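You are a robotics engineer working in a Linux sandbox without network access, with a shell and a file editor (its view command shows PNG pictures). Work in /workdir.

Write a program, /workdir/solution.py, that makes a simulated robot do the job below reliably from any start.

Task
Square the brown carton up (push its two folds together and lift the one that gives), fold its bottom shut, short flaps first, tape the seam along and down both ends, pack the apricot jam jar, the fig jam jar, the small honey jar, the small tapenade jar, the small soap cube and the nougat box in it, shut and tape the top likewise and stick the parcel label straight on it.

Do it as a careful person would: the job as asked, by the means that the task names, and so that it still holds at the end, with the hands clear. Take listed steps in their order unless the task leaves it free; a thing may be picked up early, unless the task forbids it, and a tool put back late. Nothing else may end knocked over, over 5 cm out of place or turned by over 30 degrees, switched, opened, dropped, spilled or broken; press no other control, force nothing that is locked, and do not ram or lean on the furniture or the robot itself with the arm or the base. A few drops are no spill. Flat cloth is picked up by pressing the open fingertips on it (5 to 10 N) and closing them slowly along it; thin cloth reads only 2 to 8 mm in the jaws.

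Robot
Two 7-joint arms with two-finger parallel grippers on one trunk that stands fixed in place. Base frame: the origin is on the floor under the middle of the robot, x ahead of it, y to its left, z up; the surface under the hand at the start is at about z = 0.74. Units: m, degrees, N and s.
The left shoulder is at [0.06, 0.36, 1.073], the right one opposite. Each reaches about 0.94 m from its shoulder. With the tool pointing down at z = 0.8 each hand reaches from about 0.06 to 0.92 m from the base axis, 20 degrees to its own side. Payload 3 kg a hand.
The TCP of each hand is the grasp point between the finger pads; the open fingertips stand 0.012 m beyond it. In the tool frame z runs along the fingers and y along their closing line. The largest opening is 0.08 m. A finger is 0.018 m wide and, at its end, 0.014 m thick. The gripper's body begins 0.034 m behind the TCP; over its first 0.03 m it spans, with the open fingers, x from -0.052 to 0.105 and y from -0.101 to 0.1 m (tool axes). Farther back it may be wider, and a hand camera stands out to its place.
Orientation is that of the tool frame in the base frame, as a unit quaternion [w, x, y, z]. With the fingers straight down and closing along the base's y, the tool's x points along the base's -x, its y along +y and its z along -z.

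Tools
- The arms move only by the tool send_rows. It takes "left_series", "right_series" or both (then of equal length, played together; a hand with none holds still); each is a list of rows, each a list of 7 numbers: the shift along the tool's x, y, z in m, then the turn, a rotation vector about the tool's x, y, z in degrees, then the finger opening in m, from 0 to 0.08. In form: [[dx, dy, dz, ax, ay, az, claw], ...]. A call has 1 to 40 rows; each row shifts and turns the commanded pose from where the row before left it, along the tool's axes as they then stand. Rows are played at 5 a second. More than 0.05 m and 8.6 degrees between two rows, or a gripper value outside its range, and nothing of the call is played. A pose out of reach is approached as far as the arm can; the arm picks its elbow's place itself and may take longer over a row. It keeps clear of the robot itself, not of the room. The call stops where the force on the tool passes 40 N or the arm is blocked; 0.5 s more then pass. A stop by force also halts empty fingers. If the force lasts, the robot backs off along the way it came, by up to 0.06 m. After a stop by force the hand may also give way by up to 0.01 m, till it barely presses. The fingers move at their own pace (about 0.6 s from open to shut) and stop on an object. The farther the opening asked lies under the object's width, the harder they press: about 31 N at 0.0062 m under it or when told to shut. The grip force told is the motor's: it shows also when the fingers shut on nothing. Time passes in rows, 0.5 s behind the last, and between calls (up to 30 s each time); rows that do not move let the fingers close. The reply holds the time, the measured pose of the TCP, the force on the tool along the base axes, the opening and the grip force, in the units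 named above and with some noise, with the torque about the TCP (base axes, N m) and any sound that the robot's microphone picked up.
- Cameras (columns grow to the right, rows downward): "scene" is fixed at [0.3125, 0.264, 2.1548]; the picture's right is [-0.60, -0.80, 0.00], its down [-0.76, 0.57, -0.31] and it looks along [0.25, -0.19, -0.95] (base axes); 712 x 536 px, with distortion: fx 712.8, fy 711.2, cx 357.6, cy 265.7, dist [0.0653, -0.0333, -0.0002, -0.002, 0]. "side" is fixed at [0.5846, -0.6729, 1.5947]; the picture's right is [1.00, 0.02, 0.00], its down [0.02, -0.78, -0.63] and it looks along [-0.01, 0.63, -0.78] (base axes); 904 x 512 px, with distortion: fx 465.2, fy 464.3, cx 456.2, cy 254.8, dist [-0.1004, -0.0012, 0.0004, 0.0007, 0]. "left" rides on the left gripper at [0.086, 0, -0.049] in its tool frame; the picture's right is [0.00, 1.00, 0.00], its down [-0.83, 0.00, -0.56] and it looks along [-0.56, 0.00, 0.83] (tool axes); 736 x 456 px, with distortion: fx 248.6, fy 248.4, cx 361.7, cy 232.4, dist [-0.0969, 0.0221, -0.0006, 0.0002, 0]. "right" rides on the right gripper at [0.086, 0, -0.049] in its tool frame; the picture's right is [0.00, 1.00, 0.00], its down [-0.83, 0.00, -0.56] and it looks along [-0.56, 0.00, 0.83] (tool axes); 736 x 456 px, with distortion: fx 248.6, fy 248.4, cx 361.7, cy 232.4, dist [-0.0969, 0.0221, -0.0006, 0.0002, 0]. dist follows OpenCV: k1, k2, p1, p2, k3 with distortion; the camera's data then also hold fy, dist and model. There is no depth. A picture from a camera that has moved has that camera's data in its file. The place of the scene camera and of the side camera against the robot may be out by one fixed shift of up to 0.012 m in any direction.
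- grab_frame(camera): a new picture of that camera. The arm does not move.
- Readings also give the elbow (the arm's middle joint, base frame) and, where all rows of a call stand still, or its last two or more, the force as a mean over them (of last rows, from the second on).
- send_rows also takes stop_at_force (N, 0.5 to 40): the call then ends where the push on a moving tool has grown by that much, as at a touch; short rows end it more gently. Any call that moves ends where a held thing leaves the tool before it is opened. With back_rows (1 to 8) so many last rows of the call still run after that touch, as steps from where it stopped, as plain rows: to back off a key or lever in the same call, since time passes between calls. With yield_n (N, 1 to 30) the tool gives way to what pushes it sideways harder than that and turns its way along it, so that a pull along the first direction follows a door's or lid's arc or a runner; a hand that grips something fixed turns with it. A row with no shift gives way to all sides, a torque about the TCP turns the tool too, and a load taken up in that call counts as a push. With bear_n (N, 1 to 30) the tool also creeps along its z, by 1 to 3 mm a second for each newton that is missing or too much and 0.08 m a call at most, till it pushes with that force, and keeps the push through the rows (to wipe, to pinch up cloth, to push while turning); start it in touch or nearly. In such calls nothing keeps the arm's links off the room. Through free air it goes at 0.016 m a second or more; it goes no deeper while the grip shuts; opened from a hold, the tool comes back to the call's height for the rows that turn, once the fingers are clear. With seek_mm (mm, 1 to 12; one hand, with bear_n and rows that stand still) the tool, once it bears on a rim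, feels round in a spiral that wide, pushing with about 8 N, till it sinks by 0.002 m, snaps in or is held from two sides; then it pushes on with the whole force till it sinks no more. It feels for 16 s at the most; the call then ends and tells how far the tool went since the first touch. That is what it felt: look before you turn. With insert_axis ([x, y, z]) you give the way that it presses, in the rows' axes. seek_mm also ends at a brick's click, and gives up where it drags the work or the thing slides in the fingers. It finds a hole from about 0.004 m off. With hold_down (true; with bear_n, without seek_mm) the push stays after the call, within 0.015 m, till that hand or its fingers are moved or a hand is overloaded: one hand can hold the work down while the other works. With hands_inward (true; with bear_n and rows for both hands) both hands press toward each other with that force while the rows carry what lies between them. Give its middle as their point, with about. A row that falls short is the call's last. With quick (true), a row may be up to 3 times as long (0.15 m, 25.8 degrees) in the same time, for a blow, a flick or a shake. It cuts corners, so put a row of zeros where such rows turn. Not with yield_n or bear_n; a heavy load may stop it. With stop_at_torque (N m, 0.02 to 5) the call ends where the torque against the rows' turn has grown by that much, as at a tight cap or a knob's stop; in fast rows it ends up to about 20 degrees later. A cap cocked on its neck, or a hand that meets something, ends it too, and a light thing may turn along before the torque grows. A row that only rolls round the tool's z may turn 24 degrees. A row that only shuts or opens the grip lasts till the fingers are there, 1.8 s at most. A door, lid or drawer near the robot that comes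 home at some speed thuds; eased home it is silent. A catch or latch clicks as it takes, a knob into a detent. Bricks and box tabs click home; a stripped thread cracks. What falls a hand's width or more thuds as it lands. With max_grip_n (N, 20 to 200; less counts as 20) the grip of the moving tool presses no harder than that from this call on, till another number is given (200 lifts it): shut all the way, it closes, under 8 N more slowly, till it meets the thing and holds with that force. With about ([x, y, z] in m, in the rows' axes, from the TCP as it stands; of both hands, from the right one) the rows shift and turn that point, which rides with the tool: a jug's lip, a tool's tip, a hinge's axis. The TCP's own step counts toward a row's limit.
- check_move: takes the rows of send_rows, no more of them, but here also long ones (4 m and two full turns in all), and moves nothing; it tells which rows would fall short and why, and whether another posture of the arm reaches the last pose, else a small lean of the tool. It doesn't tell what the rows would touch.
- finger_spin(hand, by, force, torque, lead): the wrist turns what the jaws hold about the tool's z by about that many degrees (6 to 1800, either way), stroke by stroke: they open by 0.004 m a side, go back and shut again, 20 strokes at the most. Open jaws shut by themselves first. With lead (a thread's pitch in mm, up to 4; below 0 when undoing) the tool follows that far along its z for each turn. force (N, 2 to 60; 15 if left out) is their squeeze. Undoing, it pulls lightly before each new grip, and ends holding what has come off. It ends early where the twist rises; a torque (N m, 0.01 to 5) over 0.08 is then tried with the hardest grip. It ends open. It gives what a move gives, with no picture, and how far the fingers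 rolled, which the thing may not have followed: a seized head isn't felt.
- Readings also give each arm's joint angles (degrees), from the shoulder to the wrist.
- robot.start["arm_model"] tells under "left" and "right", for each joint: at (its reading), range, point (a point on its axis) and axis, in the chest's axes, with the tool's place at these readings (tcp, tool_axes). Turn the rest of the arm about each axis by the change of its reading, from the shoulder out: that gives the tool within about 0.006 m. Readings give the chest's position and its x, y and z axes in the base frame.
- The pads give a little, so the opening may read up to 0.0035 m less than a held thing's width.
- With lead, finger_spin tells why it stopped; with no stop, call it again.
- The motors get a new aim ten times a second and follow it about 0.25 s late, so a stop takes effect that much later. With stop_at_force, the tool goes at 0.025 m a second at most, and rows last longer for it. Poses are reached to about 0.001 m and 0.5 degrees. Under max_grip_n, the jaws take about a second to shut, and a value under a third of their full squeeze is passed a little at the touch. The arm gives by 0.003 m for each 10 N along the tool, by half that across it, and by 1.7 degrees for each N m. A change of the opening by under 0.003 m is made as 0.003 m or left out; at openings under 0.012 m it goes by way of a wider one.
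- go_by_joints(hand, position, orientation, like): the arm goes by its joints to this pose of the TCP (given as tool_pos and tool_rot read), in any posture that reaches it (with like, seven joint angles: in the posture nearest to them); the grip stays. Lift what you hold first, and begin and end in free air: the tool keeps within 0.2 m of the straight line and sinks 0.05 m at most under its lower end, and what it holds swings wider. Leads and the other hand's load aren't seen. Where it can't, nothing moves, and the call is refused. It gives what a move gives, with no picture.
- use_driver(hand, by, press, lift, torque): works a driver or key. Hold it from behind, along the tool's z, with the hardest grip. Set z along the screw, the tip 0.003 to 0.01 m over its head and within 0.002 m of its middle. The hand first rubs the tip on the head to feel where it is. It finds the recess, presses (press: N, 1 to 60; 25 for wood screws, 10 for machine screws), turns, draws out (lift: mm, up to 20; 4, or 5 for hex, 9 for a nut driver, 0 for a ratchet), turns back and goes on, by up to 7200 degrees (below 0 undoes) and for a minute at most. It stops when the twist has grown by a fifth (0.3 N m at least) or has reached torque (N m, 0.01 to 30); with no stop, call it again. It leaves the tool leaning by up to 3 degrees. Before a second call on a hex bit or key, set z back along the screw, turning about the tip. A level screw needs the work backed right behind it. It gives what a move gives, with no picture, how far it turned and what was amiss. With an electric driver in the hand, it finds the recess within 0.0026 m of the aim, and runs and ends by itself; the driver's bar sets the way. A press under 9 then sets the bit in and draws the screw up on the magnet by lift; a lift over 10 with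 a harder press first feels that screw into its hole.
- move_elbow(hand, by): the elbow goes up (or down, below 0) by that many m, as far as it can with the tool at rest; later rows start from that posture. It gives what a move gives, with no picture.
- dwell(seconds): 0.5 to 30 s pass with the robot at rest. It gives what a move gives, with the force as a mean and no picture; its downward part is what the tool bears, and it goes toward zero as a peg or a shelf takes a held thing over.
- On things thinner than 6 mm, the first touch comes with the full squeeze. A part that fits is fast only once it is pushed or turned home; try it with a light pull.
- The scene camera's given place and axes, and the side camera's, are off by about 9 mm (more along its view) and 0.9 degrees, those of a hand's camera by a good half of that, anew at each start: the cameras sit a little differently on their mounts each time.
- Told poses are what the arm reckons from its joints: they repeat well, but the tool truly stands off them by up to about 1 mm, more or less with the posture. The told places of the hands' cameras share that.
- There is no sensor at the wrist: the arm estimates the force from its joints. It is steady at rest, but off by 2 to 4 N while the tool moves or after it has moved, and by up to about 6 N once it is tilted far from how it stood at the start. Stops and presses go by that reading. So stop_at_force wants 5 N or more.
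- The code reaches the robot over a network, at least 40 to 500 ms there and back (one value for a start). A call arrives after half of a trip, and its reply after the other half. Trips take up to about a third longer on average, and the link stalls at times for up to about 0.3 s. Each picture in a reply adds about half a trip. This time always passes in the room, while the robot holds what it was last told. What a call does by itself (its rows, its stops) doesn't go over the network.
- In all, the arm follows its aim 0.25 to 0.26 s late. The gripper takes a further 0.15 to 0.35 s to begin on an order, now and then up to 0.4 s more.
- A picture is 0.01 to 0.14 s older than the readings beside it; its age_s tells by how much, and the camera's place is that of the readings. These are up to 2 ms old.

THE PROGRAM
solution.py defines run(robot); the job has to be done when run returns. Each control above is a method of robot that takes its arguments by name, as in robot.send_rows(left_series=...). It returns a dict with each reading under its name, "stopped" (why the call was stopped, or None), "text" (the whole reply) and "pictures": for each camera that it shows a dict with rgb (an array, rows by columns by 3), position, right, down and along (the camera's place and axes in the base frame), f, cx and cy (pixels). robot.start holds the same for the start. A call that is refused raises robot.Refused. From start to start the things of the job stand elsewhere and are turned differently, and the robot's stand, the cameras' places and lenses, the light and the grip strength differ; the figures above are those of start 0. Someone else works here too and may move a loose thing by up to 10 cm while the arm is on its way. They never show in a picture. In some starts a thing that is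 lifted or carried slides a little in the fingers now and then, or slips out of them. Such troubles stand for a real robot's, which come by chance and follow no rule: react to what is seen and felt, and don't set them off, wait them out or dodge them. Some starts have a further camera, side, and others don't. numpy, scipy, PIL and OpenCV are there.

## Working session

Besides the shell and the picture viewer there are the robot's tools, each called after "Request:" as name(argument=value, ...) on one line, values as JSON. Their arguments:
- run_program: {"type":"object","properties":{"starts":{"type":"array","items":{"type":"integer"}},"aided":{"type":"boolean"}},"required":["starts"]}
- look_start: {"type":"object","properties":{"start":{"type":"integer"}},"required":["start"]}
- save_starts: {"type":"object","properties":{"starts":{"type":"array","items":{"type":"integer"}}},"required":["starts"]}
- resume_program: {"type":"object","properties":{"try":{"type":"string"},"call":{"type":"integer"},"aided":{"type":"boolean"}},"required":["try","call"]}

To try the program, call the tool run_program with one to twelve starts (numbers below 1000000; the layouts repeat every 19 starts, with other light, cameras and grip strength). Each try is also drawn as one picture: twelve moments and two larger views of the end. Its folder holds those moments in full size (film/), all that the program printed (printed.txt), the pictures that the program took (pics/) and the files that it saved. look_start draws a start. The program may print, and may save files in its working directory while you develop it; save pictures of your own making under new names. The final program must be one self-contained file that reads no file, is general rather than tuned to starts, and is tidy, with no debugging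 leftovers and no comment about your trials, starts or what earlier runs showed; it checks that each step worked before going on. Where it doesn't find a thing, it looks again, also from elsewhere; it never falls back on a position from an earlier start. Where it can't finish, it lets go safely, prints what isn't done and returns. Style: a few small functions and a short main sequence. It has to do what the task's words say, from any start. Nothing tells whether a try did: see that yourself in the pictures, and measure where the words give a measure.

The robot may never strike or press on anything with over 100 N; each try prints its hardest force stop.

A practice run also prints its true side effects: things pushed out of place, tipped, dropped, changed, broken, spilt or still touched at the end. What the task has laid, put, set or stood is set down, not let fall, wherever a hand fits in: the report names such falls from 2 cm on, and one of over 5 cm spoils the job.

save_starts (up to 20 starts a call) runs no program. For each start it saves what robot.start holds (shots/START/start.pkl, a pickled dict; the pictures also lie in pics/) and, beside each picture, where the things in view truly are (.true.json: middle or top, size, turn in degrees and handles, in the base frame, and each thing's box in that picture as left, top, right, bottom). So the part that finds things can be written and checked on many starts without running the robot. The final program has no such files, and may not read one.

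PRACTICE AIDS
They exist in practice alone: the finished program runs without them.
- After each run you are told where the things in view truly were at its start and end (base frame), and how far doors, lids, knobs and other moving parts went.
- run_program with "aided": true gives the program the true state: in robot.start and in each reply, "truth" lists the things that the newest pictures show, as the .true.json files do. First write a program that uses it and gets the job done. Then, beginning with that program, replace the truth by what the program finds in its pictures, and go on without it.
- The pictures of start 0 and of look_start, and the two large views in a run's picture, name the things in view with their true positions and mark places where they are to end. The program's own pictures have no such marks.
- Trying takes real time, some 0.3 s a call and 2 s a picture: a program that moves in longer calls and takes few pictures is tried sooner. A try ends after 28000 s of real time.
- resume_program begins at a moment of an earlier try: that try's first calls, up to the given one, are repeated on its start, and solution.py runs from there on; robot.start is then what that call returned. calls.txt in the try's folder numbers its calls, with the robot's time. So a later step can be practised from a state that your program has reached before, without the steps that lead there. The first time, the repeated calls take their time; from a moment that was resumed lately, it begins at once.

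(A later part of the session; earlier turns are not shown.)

```bash
cd /workdir; cat src/a_core.py src/d_job.py
```

```text
"""Erect a carton, tape its bottom, pack six goods, tape its top and label it."""
from collections import namedtuple
from contextlib import contextmanager, suppress
from copy import copy
from itertools import combinations, product

import cv2
import numpy as np
from scipy.optimize import least_squares
from scipy.spatial.transform import Rotation

X, Y, Z = np.eye(3)
HANDS = ('left', 'right')
SIDES = {'left': Y, 'right': -Y}
TABLE = 0.74
SHOULDERS = {hand: 0.06 * X + 0.36 * side + 1.073 * Z for hand, side in SIDES.items()}
USUAL = (15, -15, 0, 135, 0, 60, 15)       # joint angles of an arm with its fingers down


class Failed(Exception):
    """A move or a step did not work."""


class OutOfReach(Failed):
    """The arm came as near to a pose as it could."""


# ---------------------------------------------------------------- geometry

def vec(*values):
    return np.array(values, float)


def unit(v):
    return np.asarray(v, float) / np.linalg.norm(v)


def sin(degrees):
    return np.sin(np.radians(degrees))


def cos(degrees):
    return np.cos(np.radians(degrees))


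def arc(first, last, step=15.0):
    return np.linspace(first, last, int(np.ceil(np.abs(last - first).max() / step)) + 1)


def turn(axis, degrees):
    return Rotation.from_rotvec(unit(axis) * np.radians(degrees)).as_matrix()


def frame(z, x):
    return np.column_stack([x, np.cross(z, x), z])


def down(yaw=0.0):
    """Fingers straight down; at yaw 0 the camera is on the robot's side."""
    return turn(Z, yaw) @ frame(-Z, -X)


def lean(side, degrees, camera=1):
    """Hand leaning toward `side`, its camera on the upper (1) or lower (-1) side."""
    return frame(-side * sin(degrees) - Z * cos(degrees),
                 camera * (Z * sin(degrees) - side * cos(degrees)))


def overshoot(hand, point, reach):
    """By how much the point lies farther than `reach` from the hand's shoulder, seen from above."""
    away = (point - SHOULDERS[hand]) * (X + Y)
    return unit(away) * max(0.0, np.linalg.norm(away) - reach)


def touch(point, normal, rot, claw, gap=0.0):
    """Hand pose whose fingertips stand `gap` off the plane through `point`."""
    reach = abs(rot[:, 0] @ normal) * 0.009 + abs(rot[:, 1] @ normal) * (claw / 2 + 0.014)
    return point + (gap + reach) * normal - 0.012 * rot[:, 2], rot, claw


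# ---------------------------------------------------------------- motion

class Arms:
    """Moves both hands through waypoints (position, rotation, opening); None keeps a value."""

    def __init__(self, robot):
        self.robot, self.reading = robot, robot.start
        self.aim = {h: self.pose(h) for h in HANDS}
        self.claw = {h: min(0.08, max(0.0, self.width(h))) for h in HANDS}
        self.errors, self.views = {h: np.zeros(6) for h in HANDS}, {}

    def call(self, control, **arguments):
        try:
            self.reading, self.views = getattr(self.robot, control)(**arguments), {}
        except self.robot.Refused as refusal:
            self.aim = {h: self.pose(h) for h in HANDS}
            raise Failed(refusal) from None
        return self.reading

    def pose(self, hand):
        w, x, y, z = self.reading[hand + '_tool_rot']
        return vec(*self.reading[hand + '_tool_pos']), Rotation.from_quat([x, y, z, w]).as_matrix()

    def width(self, hand):
        return self.reading[hand + '_width']

    def rows(self, paths, step, twist):
        rows = {h: [] for h in paths}
        for k in range(max(map(len, paths.values()))):
            legs, count = {}, 1
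            for hand, path in paths.items():
                old = (*self.aim[hand], self.claw[hand])
                asked = (*(path[k] if k < len(path) else ()), None, None, None)
                pos, rot, claw = (o if a is None else a for o, a in zip(old, asked))
                spin = Rotation.from_matrix(old[1].T @ rot).as_rotvec()
                legs[hand] = old[1], pos - old[0], spin, claw
                size = max(np.linalg.norm(pos - old[0]) / step, np.degrees(np.linalg.norm(spin)) / twist)
                count = max(count, int(np.ceil(size - 1e-6)))
                self.aim[hand], self.claw[hand] = (pos, rot), claw
            for hand, (rot, shift, spin, claw) in legs.items():
                for i in range(count):
                    axes = rot @ Rotation.from_rotvec(spin * i / count).as_matrix()
                    rows[hand].append(np.r_[axes.T @ shift / count, np.degrees(spin) / count, claw].tolist())
        return rows

    def move(self, paths, step=0.04, twist=8.0, **options):
        """Plays the paths; returns True where a stop that was asked for ended them."""
        paths = {h: p if isinstance(p, list) else [p] for h, p in paths.items()}
        rows = self.rows(paths, step, twist)
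        for first in range(0, len(rows[next(iter(rows))]), 40):
            series = {h + '_series': r[first:first + 40] for h, r in rows.items()}
            idle = {h: self.pose(h) for h in HANDS if h not in paths}
            stopped = self.call('send_rows', **series, **options)['stopped']
            if stopped:                 # an idle hand stops pressing, too
                self.aim.update(idle)
            if stopped or 'out of reach' in self.reading['text']:
                self.aim.update({h: self.pose(h) for h in paths})
                if stopped and 'stop_at_force' in options and 'left the tool' not in stopped:
                    return True
                raise Failed(stopped) if stopped else OutOfReach('a pose was out of reach')
        return False

    def follow(self, steps, step=0.04, twist=8.0):
        self.move({h: [poses[h] for poses in steps] for h in HANDS}, step, twist)

    def go(self, hand, pos=None, rot=None, claw=None, **options):
        return self.move({hand: (pos, rot, claw)}, **options)

    def shift(self, hand, by, **options):
        return self.go(hand, self.aim[hand][0] + by, **options)

    def grip(self, hand, claw, **options):
        self.move({hand: [(None, None, claw), (), (), ()]}, **options)
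        return self.width(hand)

    def park(self, spots):
        """Brings the hands up to the spots, fingers down and open, and the arms into their usual posture."""
        paths = {}
        for hand, spot in spots.items():
            pos, rot = self.aim[hand]
            paths[hand] = [(vec(*pos[:2], max(pos[2], min(pos[2] + 0.06, spot[2]))),)]
            if rot[0, 0] > 0.5:
                paths[hand].append((spot, lean(SIDES[hand], 0, -1)))
            paths[hand].append((spot, down(), 0.08))
        self.move(paths)
        for hand in spots:
            with suppress(Failed):
                self.posture(hand, USUAL)

    def posture(self, hand, joints, pos=None, rot=None):
        """Brings the arm into the posture nearest to these joint angles, with the hand at its aim or at a new pose."""
        drift = np.linalg.norm(self.pose(hand)[0] - self.aim[hand][0])      # rows add up their errors
        if pos is not None:
            self.aim[hand] = pos, rot
        elif drift < 0.002 and np.abs(vec(*self.reading[hand + '_joint angles']) - joints).max() < 50:
            return
        pos, rot = self.aim[hand]
        self.call('go_by_joints', hand=hand, position=pos.tolist(), like=list(joints),
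                  orientation=np.roll(Rotation.from_matrix(rot).as_quat(), 1).tolist())

    def home(self, *hands):
        self.park({h: vec(0.45, 0, 1.08) + 0.28 * SIDES[h] for h in hands or HANDS})

    def let_go(self, *hands):
        """Sets down what the hands hold, opens them and lifts them clear."""
        def toward(point, **options):
            self.go(hand, point - overshoot(hand, point - 0.2 * fingers, 0.76), **options)      # eases a stretched arm

        for hand in hands or HANDS:
            self.aim[hand] = self.pose(hand)
            fingers = self.aim[hand][1][:, 2]
            if self.reading[hand + '_grasp_force'] > 5 and self.width(hand) > 0.001:
                with suppress(Failed):
                    toward(vec(*self.aim[hand][0][:2], TABLE + 0.02), stop_at_force=8)
            with suppress(Failed):
                self.grip(hand, min(0.08, self.width(hand) + 0.02))
                toward(self.aim[hand][0] + 0.09 * Z - 0.04 * fingers, step=0.02)

    @contextmanager
    def trying(self, *hands):
        """Lets go where a move fails; the look that follows tells how things stand."""
        try:
            yield
        except Failed as trouble:
            print('Trouble:', trouble)
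            self.let_go(*hands)

    def view(self, hand):
        if hand not in self.views:
            self.views[hand] = View(self.robot.grab_frame(camera=hand)['pictures'][hand], self.errors[hand])
        return self.views[hand]


# ---------------------------------------------------------------- looking

TRIES = 3
SURVEY = ((0.45, 0.28, 1.08, 0, 0), (0.58, 0.36, 1.0, 60, 0), (0.6, 0.42, 0.98, 60, 34),     # x, y, z, yaw, tilt
          (0.66, 0.3, 0.98, 0, 34), (0.58, 0.24, 1.0, -60, 0), (0.52, 0.36, 0.98, 0, 0), (0.58, 0.16, 1.04, 0, 0))
VIEWPOINTS = ((0.65, 0.28), (0.65, 0.5), (0.8, 0.35), (0.52, 0.35), (0.65, 0.1))


def calibrate(arms):
    """Looks over the table from several poses to learn how the cameras sit on the hands."""
    pictures = {h: [] for h in HANDS}
    arms.home()
    for x, y, z, yaw, tilt in SURVEY:
        arms.move({h: (vec(x, 0, z) + y * s, turn(Z, yaw * s[1]) @ lean(-X, -tilt, -1)) for h, s in SIDES.items()})
        for hand in HANDS:
            pictures[hand].append(arms.view(hand).picture)
    arms.errors, arms.views = {h: mount_error(pictures[h]) for h in HANDS}, {}


def best_match(view, shapes, guess):
    """Merit, number and pose of the shape that matches best."""
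    found = []
    for number, shape in enumerate(shapes):
        pose, merit = fit([view], shape, guess, (0.2, 0.2, shape.spin))
        found.append((merit, number, (*pose[:2], (pose[2] + 180) % 360 - 180)))
        if merit > SURE:
            break
    return max(found)


def find(arms, hand, name, shapes, last=None):
    """Looks for a thing from above where it last was, then from elsewhere; returns its pose and its shape's number."""
    spots, best = [vec(x, y * SIDES[hand][1], 0) for x, y in VIEWPOINTS], (0,)
    for spot in spots if last is None else [last, *spots]:
        for _ in range(2):
            over = vec(min(spot[0] - 0.03, 0.74), spot[1], 0.98)
            if np.linalg.norm(arms.aim[hand][0] - over) > 0.001:
                with suppress(Failed):
                    arms.go(hand, over, down(), 0.08)
            merit, number, pose = found = best_match(arms.view(hand), shapes, spot)
            beneath = np.linalg.norm((pose - spot)[:2]) < 0.05
            if merit > SURE and (beneath or last is None):
                return vec(*pose), number
            best = max(best, found)
            if beneath or merit < FAIR:
                break
            spot = vec(*pose)
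    if best[0] < CLEAR:
        raise Failed(f'the {name} is nowhere to be seen')
    return vec(*best[2]), best[1]


def find_good(arms, good, last=None):
    """The thing's pose, and whether it has fallen over."""
    return find(arms, 'left', good.name, [good_shape(good, TRAY)] + [fallen_jar_shape(good)] * abs(good.slot[0]), last)


def find_gun(arms, last=None):
    """The gun's pose, and how it rests."""
    shapes = [gun_shape(1), gun_shape(-1), *(standing_gun_shape(*stance) for stance in STANCES)]
    pose, number = find(arms, 'right', 'tape gun', shapes, last)
    return pose, ('roll up', 'plate up', 'on edge')[min(number, 2)]


def find_label(arms, last=None):
    return find(arms, 'right', 'label', [label_shape(FEEDER, 'slate')], last)[0]


def see_carton(arms, *guesses, hands=HANDS, enough=FAIR):
    """Looks at the carton; returns the guess that fits best, moved to where the carton is."""
    top = max(guess.shape.lines[..., 2].max() for guess in guesses)
    for back, aside in ((0.04, 0.2), (0.1, 0.26), (-0.03, 0.17)):
        arms.park({h: vec(guesses[0].x - back, guesses[0].y, max(top + 0.17, 1.04)) + aside * SIDES[h] for h in hands})
        fits = [(*fit([arms.view(h) for h in hands], guess.shape, vec(*guess[:3]),
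                      (0.14, 0.25, 180) if guess.form in FLAT else (0.11, 0.11, 40)), guess) for guess in guesses]
        pose, merit, guess = max(fits, key=lambda found: found[1])
        if merit > enough:
            return Box(*pose, *guess[3:])
    raise Failed('the carton is not to be seen in the form that it should have')


def is_taped(arms, box):
    """Whether tape lies on both sides of the seam, all along it, and down both end walls."""
    def tape_at(hand, places):
        view = arms.view(hand)
        points = np.array([[box.at(along, across, up) for across in (-0.01, 0.01, -0.05, 0.05)] for along, up in places])
        tone = view.read('tone', view.pixels(points))
        note(hand, f0((tone[:, :2] - tone[:, 2:].min(1, keepdims=True)).ravel(), 100))  #D
        return tone[:, :2] > tone[:, 2:].min(1, keepdims=True) + 0.22

    seam = [(along, 0) for along in np.linspace(-0.09, 0.09, 7)]
    parts = [tape_at('left', seam) | tape_at('right', seam)]
    arms.move({'left': (box.at(-0.18, 0.2, 0.16), down(-25)), 'right': (box.at(0.2, -0.12, 0.12), turn(Y, -15) @ down(130))})
    parts += [tape_at(hand, [(end, -depth) for depth in (0.015, 0.022, 0.03)]) for hand, end in zip(HANDS, (-HALF_LONG, HALF_LONG))]
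    return min(part.mean() for part in parts) > 0.8


def is_packed(arms, box, good):
    arms.go('left', box.at(-0.01, 0, 0.16), down(), 0.08)
    slot = vec(*box.at(0.066 * good.slot[0], 0.033 * good.slot[1])[:2], box.yaw)
    return fit([arms.view('left')], good_shape(good, TABLE + 0.006), slot, (0.02, 0.02, 0 if good.slot[0] else 25))[1] > FAIR


# ---------------------------------------------------------------- the job

class Job:
    """The steps of the job, each of which is checked and, if need be, done again."""

    def __init__(self, arms):
        self.arms, self.box, self.goods, self.gun, self.label, self.line = arms, None, {}, None, None, 0.0

    def advance(self, goal, act, *details, halfway=()):
        """Acts on the carton till it is seen to be like `goal`; a miss may leave it in one of the forms `halfway`."""
        for _ in range(TRIES):
            box = self.box
            with self.arms.trying():
                act(self.arms, box, *details or [goal])
            self.box = see_carton(self.arms, *dict.fromkeys([goal, box, *(box._replace(form=form) for form in halfway)]))
            if self.box[3:] == goal[3:] and abs(self.box.yaw - goal.yaw) < 30:
                return
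        raise Failed('the carton does not take the form that it should')

    def bend(self, form, act, *details):
        self.advance(self.box._replace(form=form), act, *details, halfway=set(product(*zip(self.box.form, form))))

    def look_round(self):
        calibrate(self.arms)
        self.goods = {good: find_good(self.arms, good)[0] for good in GOODS}
        self.gun, self.label = find_gun(self.arms)[0], find_label(self.arms)
        self.box = see_carton(self.arms, Box(0.62, 0, -90, 'flat'))

    def square_up(self):
        gun = placed([(0.035, 0.0075, 0.048), (-0.06, -0.017, 0.02), (-0.12, -0.017, 0.02)], self.gun)[0]
        things, flat = np.vstack([gun, *((x, y, 0.06) for x, y, _ in self.goods.values())]), self.box
        self.line = np.clip(free_place(vec(0.585, -0.02), (0.115, 0.14), 0, things, [0.585])[1], -0.08, 0.045)
        room = free_place(vec(*flat[:2]), (0.205, 0.118), flat.yaw, things, np.linspace(0.56, 0.73 - 0.17 * abs(cos(flat.yaw)), 8))
        if np.linalg.norm(room - flat[:2]) > 0.012:         # the hands need room at its folds
            self.advance(Box(*room, *flat[2:]), drag_flat)
        x, y = free_place(vec(0.57, (self.box.y - 0.01) / 2), (0.205, 0.118), -90, things, [0.57])
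        self.advance(Box(x, y - 0.02, 0, 'tube'), square_up, halfway=FLAT)

    def fold_bottom(self):
        self.advance(Box(0.6, self.line, 90, UPRIGHT, ON_FLAPS), stand_up)
        self.bend((53, 53, 0, 0), bend_short, 112)
        self.advance(self.box._replace(x=0.6, y=self.line, yaw=0), swing_round)
        self.bend((53, 53, -27, -27), bend_long, -58, (5, 5))

    def turn_over(self):
        self.advance(Box(0.6, self.line, 0, 'on end'), tip_over)
        self.advance(Box(0.57, self.line, 0, UPRIGHT, ON_BOTTOM), stand_up)
        self.bend((0, 0, -76, -65), bend_long, (-148, -125), (0, 5))
        self.bend((-50, -50, -76, -65), bend_short, -100)

    def right_jar(self, good, spot):
        with self.arms.trying('left'):
            stand_jar(self.arms, take_fallen_jar(self.arms, good, self.goods[good]), spot)
            self.goods[good] = spot
        self.arms.posture('left', USUAL, vec(min(spot[0], 0.7), spot[1], 1.0), down())

    def pack(self, good, free_spot):
        """Returns whether the thing got into the carton. A fallen jar is only stood up, if there is a spot for that."""
        for spin in (0, 90, 45 * abs(good.slot[0])):
            self.goods[good], fallen = at, _ = find_good(self.arms, good, self.goods[good])
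            if self.box.holds(at):
                return True
            if fallen:
                if free_spot is not None:
                    self.right_jar(good, free_spot)
                break
            with self.arms.trying('left'):
                take_good(self.arms, good, at, spin)
                put_good(self.arms, self.box, good)
            if is_packed(self.arms, self.box, good):
                return True
            self.box = see_carton(self.arms, self.box, hands=['left'])
        return False

    def pack_goods(self):
        """A thing that can't be got at, or has fallen over, waits till the others are out of its way."""
        waiting, tray = list(GOODS), np.mean(list(self.goods.values()), 0) * (X + Y)
        self.arms.home('right')
        for free_spot, good in product([None] + [tray] * (TRIES + 1), GOODS):
            with self.arms.trying('left'):
                if good in waiting and self.pack(good, free_spot):
                    waiting.remove(good)
        if waiting:
            raise Failed('the carton lacks the ' + ' and the '.join(good.name for good in waiting))

    def fold_top(self):
        self.box = see_carton(self.arms, self.box)
        self.bend((57, 57, -76, -65), bend_short, 116)
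        self.bend((57, 57, -27, -27), bend_long, 0, (35, 35))

    def take_gun(self):
        """Takes the gun by its handle; where the hand finds no room to get down, it first moves the gun a little."""
        for _ in range(TRIES + 1):
            self.gun = find_gun(self.arms, self.gun)[0]
            with self.arms.trying('right'):
                if grip_gun(self.arms, *on_handle(self.gun)) < 0.004:
                    return
                lay_gun(self.arms, self.gun + 0.015 * Y, 0.025)
        raise Failed('the hand does not get hold of the tape gun')

    def restore_gun(self):
        """Sees that the gun lies in its place with its roll up, however it came down."""
        gun = self.gun
        for _ in range(3 * TRIES):
            gun, rest = find_gun(self.arms, gun)
            if rest == 'roll up' and is_near(gun, self.gun, 0.012, 8):
                return
            with self.arms.trying('right'):
                if rest == 'on edge':
                    topple_gun(self.arms, gun)
                elif rest == 'plate up':
                    flip_gun(self.arms, gun, self.gun)
                else:
                    spin = 180 * (gun[2] < -70)         # the wrist turns only so far that way
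                    grip_gun(self.arms, *on_handle(gun, spin))
                    lay_gun(self.arms, self.gun, 0.1, spin, self.box.y - 0.29)
            self.arms.home('right')
        raise Failed('the tape gun does not get back to its place')

    def straighten(self):
        """Brings the shut carton back to where both hands can work at it, if it has been pushed away."""
        goal = self.box._replace(x=0.585, y=self.line, yaw=0)
        if not is_near(vec(*self.box[:3]), goal[:3], 0.045, 7):
            with self.arms.trying():
                slide_shut(self.arms, self.box, goal)
            self.box = see_carton(self.arms, *(goal._replace(form=form) for form in (SHUT, AJAR)))

    def shut(self):
        """Folds the long flaps over the short ones, where the left hand keeps them."""
        for _ in range(TRIES):
            with self.arms.trying():
                fold_long_flaps(self.arms, self.box)
                self.box = see_carton(self.arms, self.box._replace(form=SHUT), hands=['right'], enough=0.23)
                return
            self.box = see_carton(self.arms, self.box, self.box._replace(form=AJAR))
        raise Failed('the long flaps do not get shut')

    def seal(self):
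        """A strip that has torn on the way gets a second one over it."""
        for attempt in range(2 * TRIES):
            self.shut()
            pressing = self.arms.aim['left']
            self.take_gun()
            taping = Taping(self.arms, self.box)
            with self.arms.trying():
                self.arms.go('left', *pressing)
                taping.run(self.gun)
            self.arms.home('left')
            self.restore_gun()
            self.box = see_carton(self.arms, self.box, self.box._replace(form=AJAR))
            self.straighten()
            if is_taped(self.arms, self.box) and (attempt > 1 or not taping.torn):
                self.box = see_carton(self.arms, self.box._replace(form=SHUT))
                return self.arms.home()
        raise Failed('the tape does not lie as it should')

    def stick_label(self):
        for _ in range(TRIES):
            self.label = find_label(self.arms, self.label)
            with self.arms.trying():
                lay_label(self.arms, self.box, take_label(self.arms, self.label))
            self.box = box = see_carton(self.arms, self.box)
            pose, merit = fit([self.arms.view(h) for h in HANDS], label_shape(box.at()[2]), vec(*box[:3]), (0.05, 0.05, 30))
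            note('label off', turn(Z, -box.yaw)[:2, :2] @ (pose - box[:3])[:2], pose[2] - box.yaw, merit)  #D
            if merit > CLEAR and abs(pose[2] - box.yaw) < 8:
                return
        raise Failed('the label does not lie straight on the carton')


def is_near(pose, other, distance, degrees):
    return np.linalg.norm((pose - other)[:2]) < distance and abs(pose[2] - other[2]) < degrees


def run(robot):
    job = Job(Arms(robot))
    steps = [('find the things', job.look_round), ('square the carton up', job.square_up),
             ('fold the bottom', job.fold_bottom), ('shut and tape the bottom', job.seal), ('turn the carton over', job.turn_over),
             ('pack the goods', job.pack_goods), ('fold the top', job.fold_top), ('shut and tape the top', job.seal),
             ('stick the label on', job.stick_label), ('take the hands clear', job.arms.home)]
    steps = prepare(job, steps)  #D
    for done, (_, step) in enumerate(steps):
        try:
            step()
        except Failed as trouble:
            abort(trouble)  #D
            job.arms.let_go()
            print(f'Stopped, as {trouble}. Not done:', '; '.join(text for text, _ in steps[done:]))
            return
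```

```bash
cd /workdir; for s in 95 99 101 102 106 219; do echo == $s; grep -h 'CASE\|LAID\|RESTORED\|Trouble\|FAILED' runs/075_start$s/log.txt | cut -c1-200 | tail -5; tail -5 runs/075_start$s/log.txt | cut -c1-220; done; diff -r src_073 src
```

```text
== 95
LAID true 617,-287,769 y-5 t0
RESTORED true 617,-287,769 y-5 t0
CASE off 0 0.1665 true 617,-287,769 y-5 t0
LAID true 668,-239,827 y-154 t90
FAILED a pose was out of reach
#103 let_go |l 450,280,1080 e 0,0,0 F 0,-0,0 | th 2  in 517,33,813 y-55
#104 toward |l 450,279,1210 e 1,-0,0 F 0,0,0 | th 2  in 517,33,813 y-55
#105 let_go |r 646,-296,1048 e -0,0,0 F 1,2,-0 | th 2  in 517,33,813 y-55
#106 toward |r 645,-298,1053 e 3,37,-94 F 4,4,-2 | th 2  in 517,33,813 y-55 NOTE ['right hand out of reach, approached as far as the arm can: row 1 (row 1: joint 7 at its end (1 is at the shoulder); short by 0.012 m and 
Stopped, as a pose was out of reach. Not done: tests
== 99
RESTORED true 699,-335,769 y-2 t0
CASE off 0 0.1665 true 699,-335,769 y-2 t0
Trouble: a pose was out of reach
LAID true 669,-288,827 y-153 t90
FAILED a pose was out of reach
#91 let_go |l 450,280,1079 e -0,0,0 F 1,2,-0 | th 2  in 610,47,813 y-119
#92 toward |l 449,280,1209 e -1,0,0 F 1,1,-1 | th 2  in 610,47,813 y-119
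#93 let_go |r 632,-338,1041 e -0,-0,0 F 1,4,-2 | th 2  in 610,47,813 y-119
#94 toward |r 631,-343,1052 e 4,34,-89 F 2,6,-4 | th 2  in 610,47,813 y-119 NOTE ['right hand out of reach, approached as far as the arm can: row 1 (row 1: joint 7 at its end (1 is at the shoulder); short by 0.007 m and 
Stopped, as a pose was out of reach. Not done: tests
== 101
RESTORED true 603,-396,769 y3 t0
CASE off 0 0.1665 true 603,-396,769 y3 t0
Trouble: a pose was out of reach
LAID true 638,-329,833 y-137 t98
RESTORED true 599,-399,769 y4 t0
#158 park |r 450,-280,1080 e -0,-1,0 F -1,-1,-0 | th 2  in 523,-102,813 y-74
#159 find |r 566,-273,980 e -0,-1,0 F -1,-1,0 | th 2  in 523,-102,813 y-74
#161 find |r 571,-399,980 e 0,0,0 F 2,-0,-0 | th 2  in 523,-102,813 y-74
   > 162 find tape gun 601,-398,5 n0 true 599,-399,769 y4 t0 [0.88, 0.89] 6s
RESTORED true 599,-399,769 y4 t0
== 102
LAID true 669,-351,769 y2 t0
RESTORED true 669,-351,769 y2 t0
CASE off 0 0.1665 true 669,-351,769 y2 t0
LAID true 680,-330,827 y-167 t90
FAILED a pose was out of reach
#104 let_go |l 450,280,1080 e 0,0,0 F 0,0,2 | th 2  in 590,47,813 y-103
#105 toward |l 449,280,1210 e -0,-0,0 F 1,-1,2 | th 2  in 590,47,813 y-103
#106 let_go |r 636,-365,1049 e -0,0,0 F 0,-1,2 | th 2  in 590,47,813 y-103
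#107 toward |r 633,-373,1071 e 8,29,-79 F -0,-1,1 | th 2  in 590,47,813 y-103 NOTE ['right hand out of reach, approached as far as the arm can: row 2 (row 2: joint 7 at its end (1 is at the shoulder); short by 0.01 m and
Stopped, as a pose was out of reach. Not done: tests
== 106
LAID true 667,-297,769 y1 t0
RESTORED true 667,-297,769 y1 t0
CASE off 0 0.1665 true 667,-297,769 y1 t0
LAID true 677,-276,827 y-165 t90
FAILED a pose was out of reach
#90 let_go |l 450,280,1080 e 0,0,0 F 1,-3,-0 | th 2  in 599,33,813 y-16
#91 toward |l 450,280,1211 e -0,-0,0 F -1,-5,1 |  in 599,33,813 y-16
#92 let_go |r 640,-327,1047 e -0,0,0 F -0,1,4 |  in 599,33,813 y-16
#93 toward |r 638,-332,1059 e 8,33,-90 F -0,-1,5 |  in 599,33,813 y-16 NOTE ['right hand out of reach, approached as far as the arm can: row 1 (row 1: joint 7 at its end (1 is at the shoulder); short by 0.006 m and 0.0 d
Stopped, as a pose was out of reach. Not done: tests
== 219
RESTORED true 630,-227,769 y-6 t0
CASE off 0 0.1665 true 630,-227,769 y-6 t0
Trouble: a pose was out of reach
LAID true 641,-182,827 y-119 t90
RESTORED true 625,-230,769 y-4 t0
#130 park |r 450,-280,1081 e -0,-0,1 F 1,0,1 | th 2  in 565,94,813 y-99
#131 find |r 527,-135,981 e 0,0,1 F -0,-0,-2 | th 2  in 565,94,813 y-99
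#133 find |r 593,-228,982 e 0,1,2 F 2,0,0 | th 2  in 565,94,813 y-99
   > 134 find tape gun 625,-230,-3 n0 true 625,-230,769 y-4 t0 [0.82, 0.85] 6s
RESTORED true 625,-230,769 y-4 t0
diff -r src_073/b_eye.py src/b_eye.py
178a179
> STANCES = ((1, -7, 0.049), (-1, -20, 0.049), (-1, 47, 0.084))       # how the tape gun can stand on an edge
234c235
< def standing_gun_shape(side):
---
> def standing_gun_shape(side, pitch, height):
236c237
<     rot, lift = turn(Y, -7 if side > 0 else -20) @ turn(X, 90 * side), (TABLE + 0.049) * Z
---
>     rot, lift = turn(Y, pitch) @ turn(X, 90 * side), (TABLE + height) * Z
diff -r src_073/c_box.py src/c_box.py
300,302c300,301
<     fits = {side: fit([arms.view('right')], standing_gun_shape(side), gun, (0.04, 0.04, 10)) for side in (1, -1)}
<     side = max(fits, key=lambda side: fits[side][1])
<     gun = fits[side][0]
---
>     fits = [(*fit([arms.view('right')], standing_gun_shape(*stance), gun, (0.04, 0.04, 10)), *stance) for stance in STANCES]
>     gun, _, side, pitch, _ = max(fits, key=lambda found: found[1])
304,305c303,305
<     over_roll = placed((0.012, 0, TABLE + 0.097), gun)[0, 0]
<     rot = turn(turn(Z, gun[2]) @ Y, -20) @ down((gun[2] + 90) % 180 - 90)     # leans away from the nose
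---
>     along, tilt = (0.012, -20) if pitch < 0 else (0.032, 30)        # the hand leans away from the end that is raised
>     over_roll = placed((along, 0, TABLE + 0.097), gun)[0, 0]
>     rot = turn(turn(Z, gun[2]) @ Y, tilt) @ down((gun[2] + 90) % 180 - 90)
339c339
<         self.taken = self.see_gun()
---
>         self.taken = self.see_gun()[0]
362c362
<         """Where the gun is seen along the hand's x and z, and how it is turned between the fingers."""
---
>         """Where the gun is seen along the hand's x and z and how it is turned between the fingers; and how well it is seen."""
369c369
<         return pose / (ZOOM, ZOOM, 1) if merit > FAIR else np.zeros(3)
---
>         return (merit > FAIR) * pose / (ZOOM, ZOOM, 1), merit
410,411c410,413
<         slip = self.see_gun() - self.taken
<         self.slip = slip * (np.abs(slip) > (0.004, 0.004, 4))
---
>         seen, merit = self.see_gun()
>         if merit < CLEAR:
>             raise Failed('the tape gun has slid in the fingers')
>         self.slip = (seen - self.taken) * (np.abs(seen - self.taken) > (0.004, 0.004, 4))
455a458,473
>     def lay_back(self, gun):
>         """Lays the gun down as it came up. It may have slid in the fingers, so its nose first feels for the table."""
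>         arms, poses, level = self.arms, self.rising(gun), max(0.075, self.box.height + self.low + 0.01)
>         with suppress(OutOfReach):
>             arms.move({'right': [(poses[k][0] + (level - up) * Z, poses[k][1]) for k, up in ((10, 0.06), (7, 0.032))]}, 0.02, 5)
>         with suppress(OutOfReach):
>             if arms.move({'right': poses[7]}, 0.005, stop_at_force=8):
>                 self.slip[0] -= (arms.aim['right'][0][2] - poses[7][0][2] + 0.006) / sin(62)
>                 note('felt slip', f0(self.slip, K3))  #D
>         for first in (7, 4):
>             with suppress(OutOfReach):
>                 arms.move({'right': self.rising(gun)[first:first - 4:-1]}, 0.02, 5)
>         arms.move({'right': self.rising(gun)[0]}, 0.004, stop_at_force=10)
>         arms.grip('right', 0.05)
>         arms.shift('right', 0.15 * Z)
> 
467,472c485
<         for first in (12, 9, 6, 3):
<             with suppress(OutOfReach):
<                 self.arms.move({'right': self.rising(gun)[first:first - 3:-1]}, 0.02, 5)
<         self.arms.move({'right': self.rising(gun)[0]}, 0.004, stop_at_force=10)
<         self.arms.grip('right', 0.05)
<         self.arms.shift('right', 0.15 * Z)
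---
>         self.lay_back(gun)
diff -r src_073/d_job.py src/d_job.py
62c62
<     shapes = [gun_shape(1), gun_shape(-1), standing_gun_shape(1), standing_gun_shape(-1)]
---
>     shapes = [gun_shape(1), gun_shape(-1), *(standing_gun_shape(*stance) for stance in STANCES)]
64c64
<     return pose, ('roll up', 'plate up', 'on edge', 'on edge')[number]
---
>     return pose, ('roll up', 'plate up', 'on edge')[min(number, 2)]
```

```bash
cd /workdir; sed -n 255,490p src/c_box.py; cat src/y_dev.py | head -90; cat e_full.py
```

```text
    arms.shift('left', -0.11 * holder[:, 2], step=0.02)
    arms.move({'left': [(box.at(-0.04, 0.16, 0.15), down()), (box.at(-0.04, 0.16, 0.13), left(0)[1]), left(-30, 0.025)]})
    arms.move({'left': [left(a) for a in arc(-30, 60)]}, 0.008)
    arms.follow([{'left': left(a), 'right': right(a)} for a in (75, 90)], 0.006)
    arms.move({'left': [on_seam(box, -0.001, swing, 5) for swing in arc(0, 45)] + [on_seam(box, -0.0045)]}, 0.008, 6)
    arms.move({'right': [right(80), (box.at(0.03, -0.15, 0.12),)]}, 0.025)


# ---------------------------------------------------------------- tape

ROLLER = vec(-0.188, -0.034, 0.0)       # the gun's roller, seen from the hand that holds it
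RISING = ((0, 20, 40, 55, 68, 82, 100), (0, 0, 10, 30, 55, 80, 90),     # the gun's pitch and swing, the roller's height
          (0.029, 0.0285, 0.0265, 0.0235, 0.04, 0.06, 0.07))


def on_handle(gun, spin=0):
    return placed((-0.046, -0.016, TABLE + 0.029), gun)[0, 0], down(gun[2] + spin)


def grip_gun(arms, grasp, rot, force=200):
    """Takes the handle as deep as the hand gets down; returns by how much that falls short."""
    arms.go('right', grasp + 0.2 * Z, rot, 0.055)
    if not arms.go('right', grasp + 0.02 * Z, step=0.005, stop_at_force=10):
        arms.go('right', grasp, step=0.0015, stop_at_force=10)
    short = arms.aim['right'][0][2] - grasp[2]
    if short > 0.001:
        arms.shift('right', 0.003 * Z)
    if short > 0.016 or abs(arms.grip('right', 0.0, max_grip_n=force) - 0.022) > 0.003:
        raise Failed('the fingers did not find the handle of the tape gun')
    return short


def lay_gun(arms, gun, height, spin=0, clear=np.inf):
    """Carries the held gun at this height to the pose `gun` and lays it down; it is turned where y is under `clear`."""
    grasp, rot = on_handle(gun, spin)
    over = grasp + height * Z
    aside = vec(over[0], min(over[1], clear), over[2])
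    arms.move({'right': [(vec(*arms.aim['right'][0][:2], over[2]),), (aside,), (aside, rot), (over,), (grasp + 0.025 * Z,)]}, 0.015, 5)
    arms.go('right', grasp, step=0.0025, stop_at_force=8)
    arms.grip('right', 0.05)
    arms.shift('right', 0.15 * Z)


def topple_gun(arms, gun):
    """Eases the gun, which stands on an edge, over onto its plate."""
    fits = [(*fit([arms.view('right')], standing_gun_shape(*stance), gun, (0.04, 0.04, 10)), *stance) for stance in STANCES]
    gun, _, side, pitch, _ = max(fits, key=lambda found: found[1])
    note('topple', fits)  #D
    along, tilt = (0.012, -20) if pitch < 0 else (0.032, 30)        # the hand leans away from the end that is raised
    over_roll = placed((along, 0, TABLE + 0.097), gun)[0, 0]
    rot = turn(turn(Z, gun[2]) @ Y, tilt) @ down((gun[2] + 90) % 180 - 90)
    arms.move({'right': [(over_roll + 0.16 * Z, rot, 0.08), (over_roll + 0.1 * Z,)]})
    arms.go('right', over_roll, step=0.005, stop_at_force=8)
    aside = side * turn(Z, gun[2]) @ Y      # the finger rises with the roll; a level push would only slide the gun
    arms.move({'right': [(over_roll + on * aside + up * Z,) for on, up in ((0.014, 0), (0.04, 0.016), (0.09, 0.021))]}, 0.005, stop_at_force=10)
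    arms.shift('right', 0.14 * Z)


def flip_gun(arms, gun, goal):
    """Lifts the upturned gun by the end of its handle, so that it swings down in a light grip, and lays it over at `goal`."""
    def swung(pose, side, angle, height=0.285):
        point = placed((0.145 - 0.285 * cos(angle), 0.016 * side, TABLE + 0.029 + height * sin(angle)), pose)[0, 0]
        return point - overshoot('right', point, 0.775) * sin(angle)

    grip_gun(arms, swung(gun, 1, 0), down((gun[2] + 90) % 180 - 90), force=20)
    half_turn = 180 * (abs(gun[2]) < 90) + goal[2]
    arms.move({'right': [(swung(gun, 1, a),) for a in arc(0, 60)] + [(swung(gun, 1, 90, 0.3),)]}, 0.015)
    arms.move({'right': [(swung(goal, -1, 90, 0.3), down(half_turn / 2)),
                         (None, turn(turn(Z, goal[2]) @ Y, -20) @ down(half_turn))]}, 0.02, 6)
    arms.go('right', swung(goal, -1, 90, 0.24), step=0.003, stop_at_force=6)
    height = arms.aim['right'][0][2] - TABLE - 0.029
    arms.move({'right': [(swung(goal, -1, a, height),) for a in arc(90, 0)]}, 0.012)
    arms.grip('right', 0.05, max_grip_n=200)
    arms.go('right', swung(goal, -1, 0) + 0.2 * Z, down(half_turn))


class Taping:
    """One run of the held gun, whose roller is led through points (along, up, tilt, across) around the carton."""

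    END = HALF_LONG + 0.0015

    def __init__(self, arms, box):
        self.arms, self.box, self.slip, self.point, self.heard, self.torn = arms, box, np.zeros(3), None, '', False
        self.low = max(-0.052, 0.005 - box.height / 2)      # the roller goes no lower than the middle of a wall
        self.taken = self.see_gun()[0]

    def hand(self, roller, rot):
        """Hand pose that puts the roller's axle there, however the gun has slipped."""
        held = rot @ turn(Y, self.slip[2])
        return roller - rot @ ROLLER - held @ vec(self.slip[0], 0, self.slip[1]), held

    def pose(self, along, up, tilt, across=0.0, twist=0.0):
        pos, rot = self.hand(self.box.at(along, across, up), turn(self.box.across, -tilt) @ frame(self.box.across, Z))
        return pos, turn(self.box.across, twist) @ rot

    def rising(self, gun):
        """Hand poses that bring the gun upright. The table bears its nose till it hangs steeply, as it may pivot in the grip."""
        grasp, rot = on_handle(gun)
        first, last = (grasp + rot @ ROLLER)[:2], vec(0.68, min(gun[1], self.box.y - 0.19))
        poses = []
        for part in np.linspace(0, 1, 13):
            pitch, swing, up = (np.interp(part, np.linspace(0, 1, 7), values) for values in RISING)
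            rot = turn(Z, gun[2] + part * (self.box.yaw - gun[2])) @ turn(Y, pitch) @ turn(X, swing) @ down()
            poses.append(self.hand(vec(*first + part * (last - first), TABLE + up), rot))
        return poses

    def see_gun(self):
        """Where the gun is seen along the hand's x and z and how it is turned between the fingers; and how well it is seen."""
        view, (pos, rot) = copy(self.arms.view('right')), self.arms.pose('right')
        axes = rot @ frame(-Y, X)
        view.place, view.axes = ZOOM * (view.place - pos) @ axes, axes.T @ view.axes
        straight, turned = (fit([view], held_gun_shape(), np.zeros(3), (0.022 * ZOOM, 0.015 * ZOOM, spin)) for spin in (0, 15))
        pose, merit = turned if turned[1] > straight[1] + 0.08 else straight
        note('gun seen', f0(pose / (ZOOM, ZOOM, 1), K3 * 10), merit); inhand('')  #D
        return (merit > FAIR) * pose / (ZOOM, ZOOM, 1), merit

    def roll(self, points, step=0.008, twist=4.0):
        """Returns how far the roller is held back (along, up) at the last point, some 0.45 mm a newton."""
        self.point = points[-1]
        self.arms.move({'right': [self.pose(*p) for p in points]}, step, twist)
        self.heard += self.arms.reading['text'].partition('heard')[2]
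        if self.arms.width('right') > 0.027 + 0.0005 * sum(points[-1][4:]):
            raise Failed('the tape gun is caught')
        (pos, rot), (aim, aim_rot) = self.arms.pose('right'), self.arms.aim['right']
        lag = pos - aim + (rot - aim_rot) @ ROLLER
        return vec(lag @ self.box.along, lag[2], 0)

    def press(self, point, way, give, free):
        """Moves the roller from `point` along `way`, and no farther, till the card holds it back by `give`."""
        width, gone, length = self.arms.width('right'), 0.0, np.linalg.norm(way)
        while True:
            held = (self.roll([point + gone * unit(way)], 0.004) - free) @ unit(give)
            miss, prised = np.linalg.norm(give) - held, self.arms.width('right') > width + 0.0004
            if miss < 0.0004 or prised or gone >= length:
                note('press', f0((gone, held), 1e4), prised)  #D
                return point + gone * unit(way)
            gone = min(length, gone + max(0.8 * miss, 0.001))

    def start_tape(self, far, free, give):
        """Rolls up the far wall; returns whether the tape has stuck. Twisted against the handle, a weak grip presses harder."""
        width = self.arms.width('right')
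        for twist in (0, 0.7, 1.5, 3, 6, 9, 12, 15, 18):
            if (self.roll([(far, self.low, -10, 0, twist)]) - free)[0] > give:
                break
            if twist > 2 and self.arms.width('right') < width + 0.00015 * (twist - 2):
                raise Failed('the carton slides away from the roller')
        note('twist', twist)  #D
        self.roll([(far, -0.006, -10, 0, 1.1 * twist)])
        self.slip[0] -= 0.0005 * twist          # the handle creeps down as it is twisted
        self.roll([(far, -0.006, -10)])
        return ' rip' in self.heard

    def up_far_wall(self):
        """Sticks the tape's end on and leads it round the edge; returns the roller's height for the seam."""
        self.roll([(self.END + 0.03, self.low, -10, -0.125), (self.END + 0.028, self.low, -10)], 0.02)
        seen, merit = self.see_gun()
        if merit < CLEAR:
            raise Failed('the tape gun has slid in the fingers')
        self.slip = (seen - self.taken) * (np.abs(seen - self.taken) > (0.004, 0.004, 4))
        free = self.roll([(self.END + 0.022, self.low, -10)])
        far = self.press(vec(self.END + 0.012, self.low, -10), -0.013 * X, vec(0.0062, 0, 0), free)[0] - 0.001
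        for give in (0.006, 0.0075, 0.009):
            if self.start_tape(far, free, give):
                self.heard = ''
                self.roll([(far - 0.004 + 0.012 * cos(a), 0.016 * sin(a), -10) for a in (0, 30, 60, 90)], 0.004)
                return self.press(vec(far - 0.014, 0.014, -10), -0.013 * Y, vec(0, 0.0028, 0), free)[1]
            self.roll([(far + 0.012, -0.006, -10), (far + 0.012, self.low, -10), (far, self.low, -10)])
        raise Failed('no tape is heard coming off the roll')

    def along_seam(self, up):
        """The left hand holds the seam shut till the tape does, and then steps aside."""
        self.roll([(self.END - 0.04, up, -5), (0.036, up, -5)])
        self.arms.move({'left': [on_seam(self.box, 0.004), on_flank(self.box, 0.004), on_flank(self.box, -0.004)]}, 0.01, 6)
        self.roll([(-0.017, up, 0), (-0.047, up, 20), (-0.072, up - 0.001, 40), (0.008 - self.END, up - 0.001, 55)])
        self.roll([(-self.END - 0.004, up + 0.003, 62), (-self.END - 0.017, 0.012, 70), (-self.END - 0.026, -0.006, 78)], 0.004)

    def down_near_wall(self):
        """The left hand backs the carton from behind; tilting the gun at the end brings its blade onto the tape."""
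        def behind(gap, up):
            return touch(box.at(self.END, 0.005, up), box.along, lean(box.across, 15, -1), 0.0, gap)

        arms, box, low = self.arms, self.box, self.low
        free = self.roll([(-self.END - 0.021, -0.006, 78)], 0.004)
        arms.move({'left': [on_flank(box, 0.03), behind(0.014, 0.03), behind(0.008, -0.018)]}, 0.02)
        arms.move({'left': behind(-0.001, -0.018)}, 0.004)
        near = self.press(vec(-self.END - 0.014, -0.006, 78), 0.012 * X, vec(-0.0028, -0.0022, 0), free)[0] + 0.001
        self.torn = 'snap' in self.heard
        self.roll([(near, low, 78)], 0.005)
        self.heard = ''
        self.roll([(near, low, 55), (near - 0.001, low, 46), (near - 0.001, low, 36)], twist=3)
        if 'snap' not in self.heard:
            self.roll([(near - 0.001, low, 28)], twist=3)
        self.roll([(near - 0.035, low, 36), (near - 0.035, low + 0.01, 30, -0.13)], 0.02)
        arms.move({'left': [behind(0.01, -0.018), behind(0.01, 0.06), (box.at(-0.05, 0.22, 0.2), lean(Y, 0, -1), 0.08)]})

    def break_off(self):
        """Takes the roller off the card and out to the side."""
        along, up, tilt = self.point[:3]
        off, over = vec(along + 0.015 * np.sign(along), up, tilt), vec(along + 0.015 * np.sign(along), 0.04, min(tilt, 30))
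        for point in (*np.linspace(off, over, 5)[1:], (*over, -0.15)):
            with suppress(OutOfReach):
                self.arms.move({'right': self.pose(*point)}, 0.02, 5)

    def lay_back(self, gun):
        """Lays the gun down as it came up. It may have slid in the fingers, so its nose first feels for the table."""
        arms, poses, level = self.arms, self.rising(gun), max(0.075, self.box.height + self.low + 0.01)
        with suppress(OutOfReach):
            arms.move({'right': [(poses[k][0] + (level - up) * Z, poses[k][1]) for k, up in ((10, 0.06), (7, 0.032))]}, 0.02, 5)
        with suppress(OutOfReach):
            if arms.move({'right': poses[7]}, 0.005, stop_at_force=8):
                self.slip[0] -= (arms.aim['right'][0][2] - poses[7][0][2] + 0.006) / sin(62)
                note('felt slip', f0(self.slip, K3))  #D
        for first in (7, 4):
            with suppress(OutOfReach):
                arms.move({'right': self.rising(gun)[first:first - 4:-1]}, 0.02, 5)
        arms.move({'right': self.rising(gun)[0]}, 0.004, stop_at_force=10)
        arms.grip('right', 0.05)
        arms.shift('right', 0.15 * Z)

    def run(self, gun):
        """Tapes the carton and lays the gun back in its place, also where the run has to be broken off."""
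        self.arms.move({'right': self.rising(gun)}, 0.02, 5)
        try:
            self.along_seam(self.up_far_wall())
            self.down_near_wall()
        except Failed as trouble:
            if self.arms.width('right') < 0.015:
                raise
            print('Trouble:', trouble)
            self.break_off()
        self.lay_back(gun)


# ---------------------------------------------------------------- packing

def reaching(at):


# ================= development harness
import builtins, json, sys, time
def print(*a, **k):
    with open('log.txt', 'a') as f: builtins.print(*a, file=f)
np.set_printoptions(precision=4, suppress=True, linewidth=200)
def f0(v, k=1): return ','.join('%.0f' % x for x in np.asarray(v)*k)
K3 = vec(1e3, 1e3, 1)
SKIP = ('call', 'move', 'go', 'shift', 'grip', 'follow', 'view', 'posture', 'home', 'fit', 'tape_at', 'snap', 'note', 'who', 'best_match', 'inhand')
def who():
    f = sys._getframe(2)
    while f.f_code.co_name in SKIP or f.f_code.co_name[0] == '<': f = f.f_back
    return f.f_code.co_name
class Spy:
    def __init__(s, robot): s.r = robot; s.n = CALL0; s.start = robot.start; s.Refused = robot.Refused; s.truth = {}; s.all = {}; s.take(robot.start); s.tag = None
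    def take(s, rep):
        if rep.get('truth'): s.truth = {t['name']: t for t in rep['truth']}; s.all.update(s.truth)
    def __getattr__(s, k):
        def call(**kw):
            s.n += 1; w = who(); rep = getattr(s.r, k)(**kw); s.take(rep)
            if k == 'grab_frame':
                p = rep['pictures'][kw['camera']]
                with open('looks.jsonl', 'a') as f:
                    f.write(json.dumps(dict(tag=s.tag or w, cam=kw['camera'], call=s.n, position=list(map(float, p['position'])), truth=s.truth, err=list(A.errors.get(kw['camera'], [])),
                        pose=[A.pose(h)[0].tolist()+A.pose(h)[1].ravel().tolist()+[A.width(h)] for h in HANDS]))+'\n')
                return rep
            notes = [l.replace('heard: ', '') for l in rep.get('text', '').split('\n') if ': [' not in l and '_width' not in l and '_grasp' not in l and not l.startswith(('clock', 'stop'))]
            hs = [h for h in HANDS if h+'_series' in kw or kw.get('hand') == h]
            print(f'#{s.n} {w}', *[f"|{h[0]} {f0(rep[h+'_tool_pos'],1e3)} e {f0(vec(*rep[h+'_tool_pos'])-A.aim[h][0],1e3)} F {f0(rep[h+'_force'])}" + (f" w {1e3*rep[h+'_width']:.1f}" if rep[h+'_grasp_force'] > 3 else '') for h in hs],
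                  '|', state(), *(['NOTE', notes] if notes else []), *(['STOP', rep['stopped'][:90]] if rep.get('stopped') else []))
            return rep
        return call
def state():
    T = A.robot.truth; c = T.get('brown carton', {}); i = T.get('brown carton inside', {}); g = T.get('green tape gun')
    a = {''.join(w[0] for w in k.split()[2:4]).upper(): t['now'] for k, t in T.items() if 'now' in t and 'carton' in k}
    w = [180-v if k == 'BW' else v for k, v in a.items() if k[1] == 'W']
    return ('th %.0f ' % w[0] if w else '') + ' '.join('%s:%.0f' % kv for kv in sorted(a.items()) if kv[0][1] != 'W' and abs(kv[1]) > 1.5) + (f" in {f0(i['top'],1000)} y{i['yaw']:.0f}" if i else '')
def note(*a): print('   >', *a)
def snap(tag, *cams):
    A.robot.tag = tag
    for c in cams: A.robot.grab_frame(camera=c)
    A.robot.tag = None
def inhand(tag):
    t=A.robot.truth.get('green tape gun'); p,R=A.pose('right')
    if not t: return note(tag,'no truth')
    c,h=(vec(*t['centre'])-p)@R,(vec(*t['handles'][0])-p)@R; a=np.degrees(np.arctan2(c[2]-h[2],h[0]-c[0]))
    note(tag,'true slip',f0((h[0]-0.044*cos(a),h[2]+0.044*sin(a),-a),K3),'grip',A.reading['right_grasp_force'])
def truly(name):
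    t = A.robot.truth.get(name) or A.robot.all.get(name)
    return t and f"true {f0(t['centre'],1e3)} y{t['yaw']:.0f} t{t['tilt']:.0f}"
def logged(fn, show):
    def wrapper(*a, **k):
        MERITS.clear(); t = time.process_time()
        try: r = fn(*a, **k)
        except Failed: print('   >', fn.__name__, 'FAILED', MERITS); raise
        print(f'   > {A.robot.n}', fn.__name__, show(r, *a), MERITS[-8:], '%.0fs' % (time.process_time()-t)); return r
    return wrapper
MERITS = []; _fit = fit
def fit(*a):
    r = _fit(*a); MERITS.append(round(float(r[1]), 2)); return r
FULL = {'tape gun': 'green tape gun', 'label': 'parcel label'}
find = logged(find, lambda r, a, h, name, *_: f'{name} {f0(r[0],K3)} n{r[1]} {truly(FULL.get(name, name))}')
see_carton = logged(see_carton, lambda r, *_: f'{f0(r[:3],K3)} {r.form} | {state()}')
is_packed = logged(is_packed, lambda r, a, b, g: f'{r} {g.name} box {f0(b[:3],K3)} {truly(g.name)}')
def abort(trouble):
    print('FAILED', trouble); snap('abort', 'scene', 'left', 'right')
def lit(v): return np.round(np.asarray(v, float), 5).tolist()
def prepare(job, steps):
    def wrap(i, text, step):
        def go():
            b = job.box
            print(f'== {i} {text} t={A.reading.get("clock")} STATE', dict(step=i, call=A.robot.n, errors={h: lit(e) for h, e in A.errors.items()}, box=b and (*lit(b[:3]), *b[3:]), goods=[lit(p) for p in job.goods.values()],
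                  gun=None if job.gun is None else lit(job.gun), label=None if job.label is None else lit(job.label), line=float(job.line)))
            step()
        return text, go
    steps = [wrap(i, *s) for i, s in enumerate(steps)]
    if STATE:
        A.errors = {h: vec(*e) for h, e in STATE['errors'].items()}; job.box = Box(*STATE['box']); job.goods = dict(zip(GOODS, np.array(STATE['goods'])))
        job.gun, job.label, job.line = vec(*STATE['gun']), vec(*STATE['label']), STATE['line']; steps = steps[STATE['step']:]
    return experiment(job, steps)
_run, _Arms = run, Arms
def Arms(robot):
    global A
    A = _Arms(robot); return A
def run(robot): _run(Spy(robot))
STATE=None
CALL0=STATE['call'] if STATE else 0
def experiment(job, steps):
    shut = job.shut
    def limited():
        if A.reading['clock'] > 1300: raise Failed('dev time limit')
        shut()
    job.shut = limited
    return steps
```

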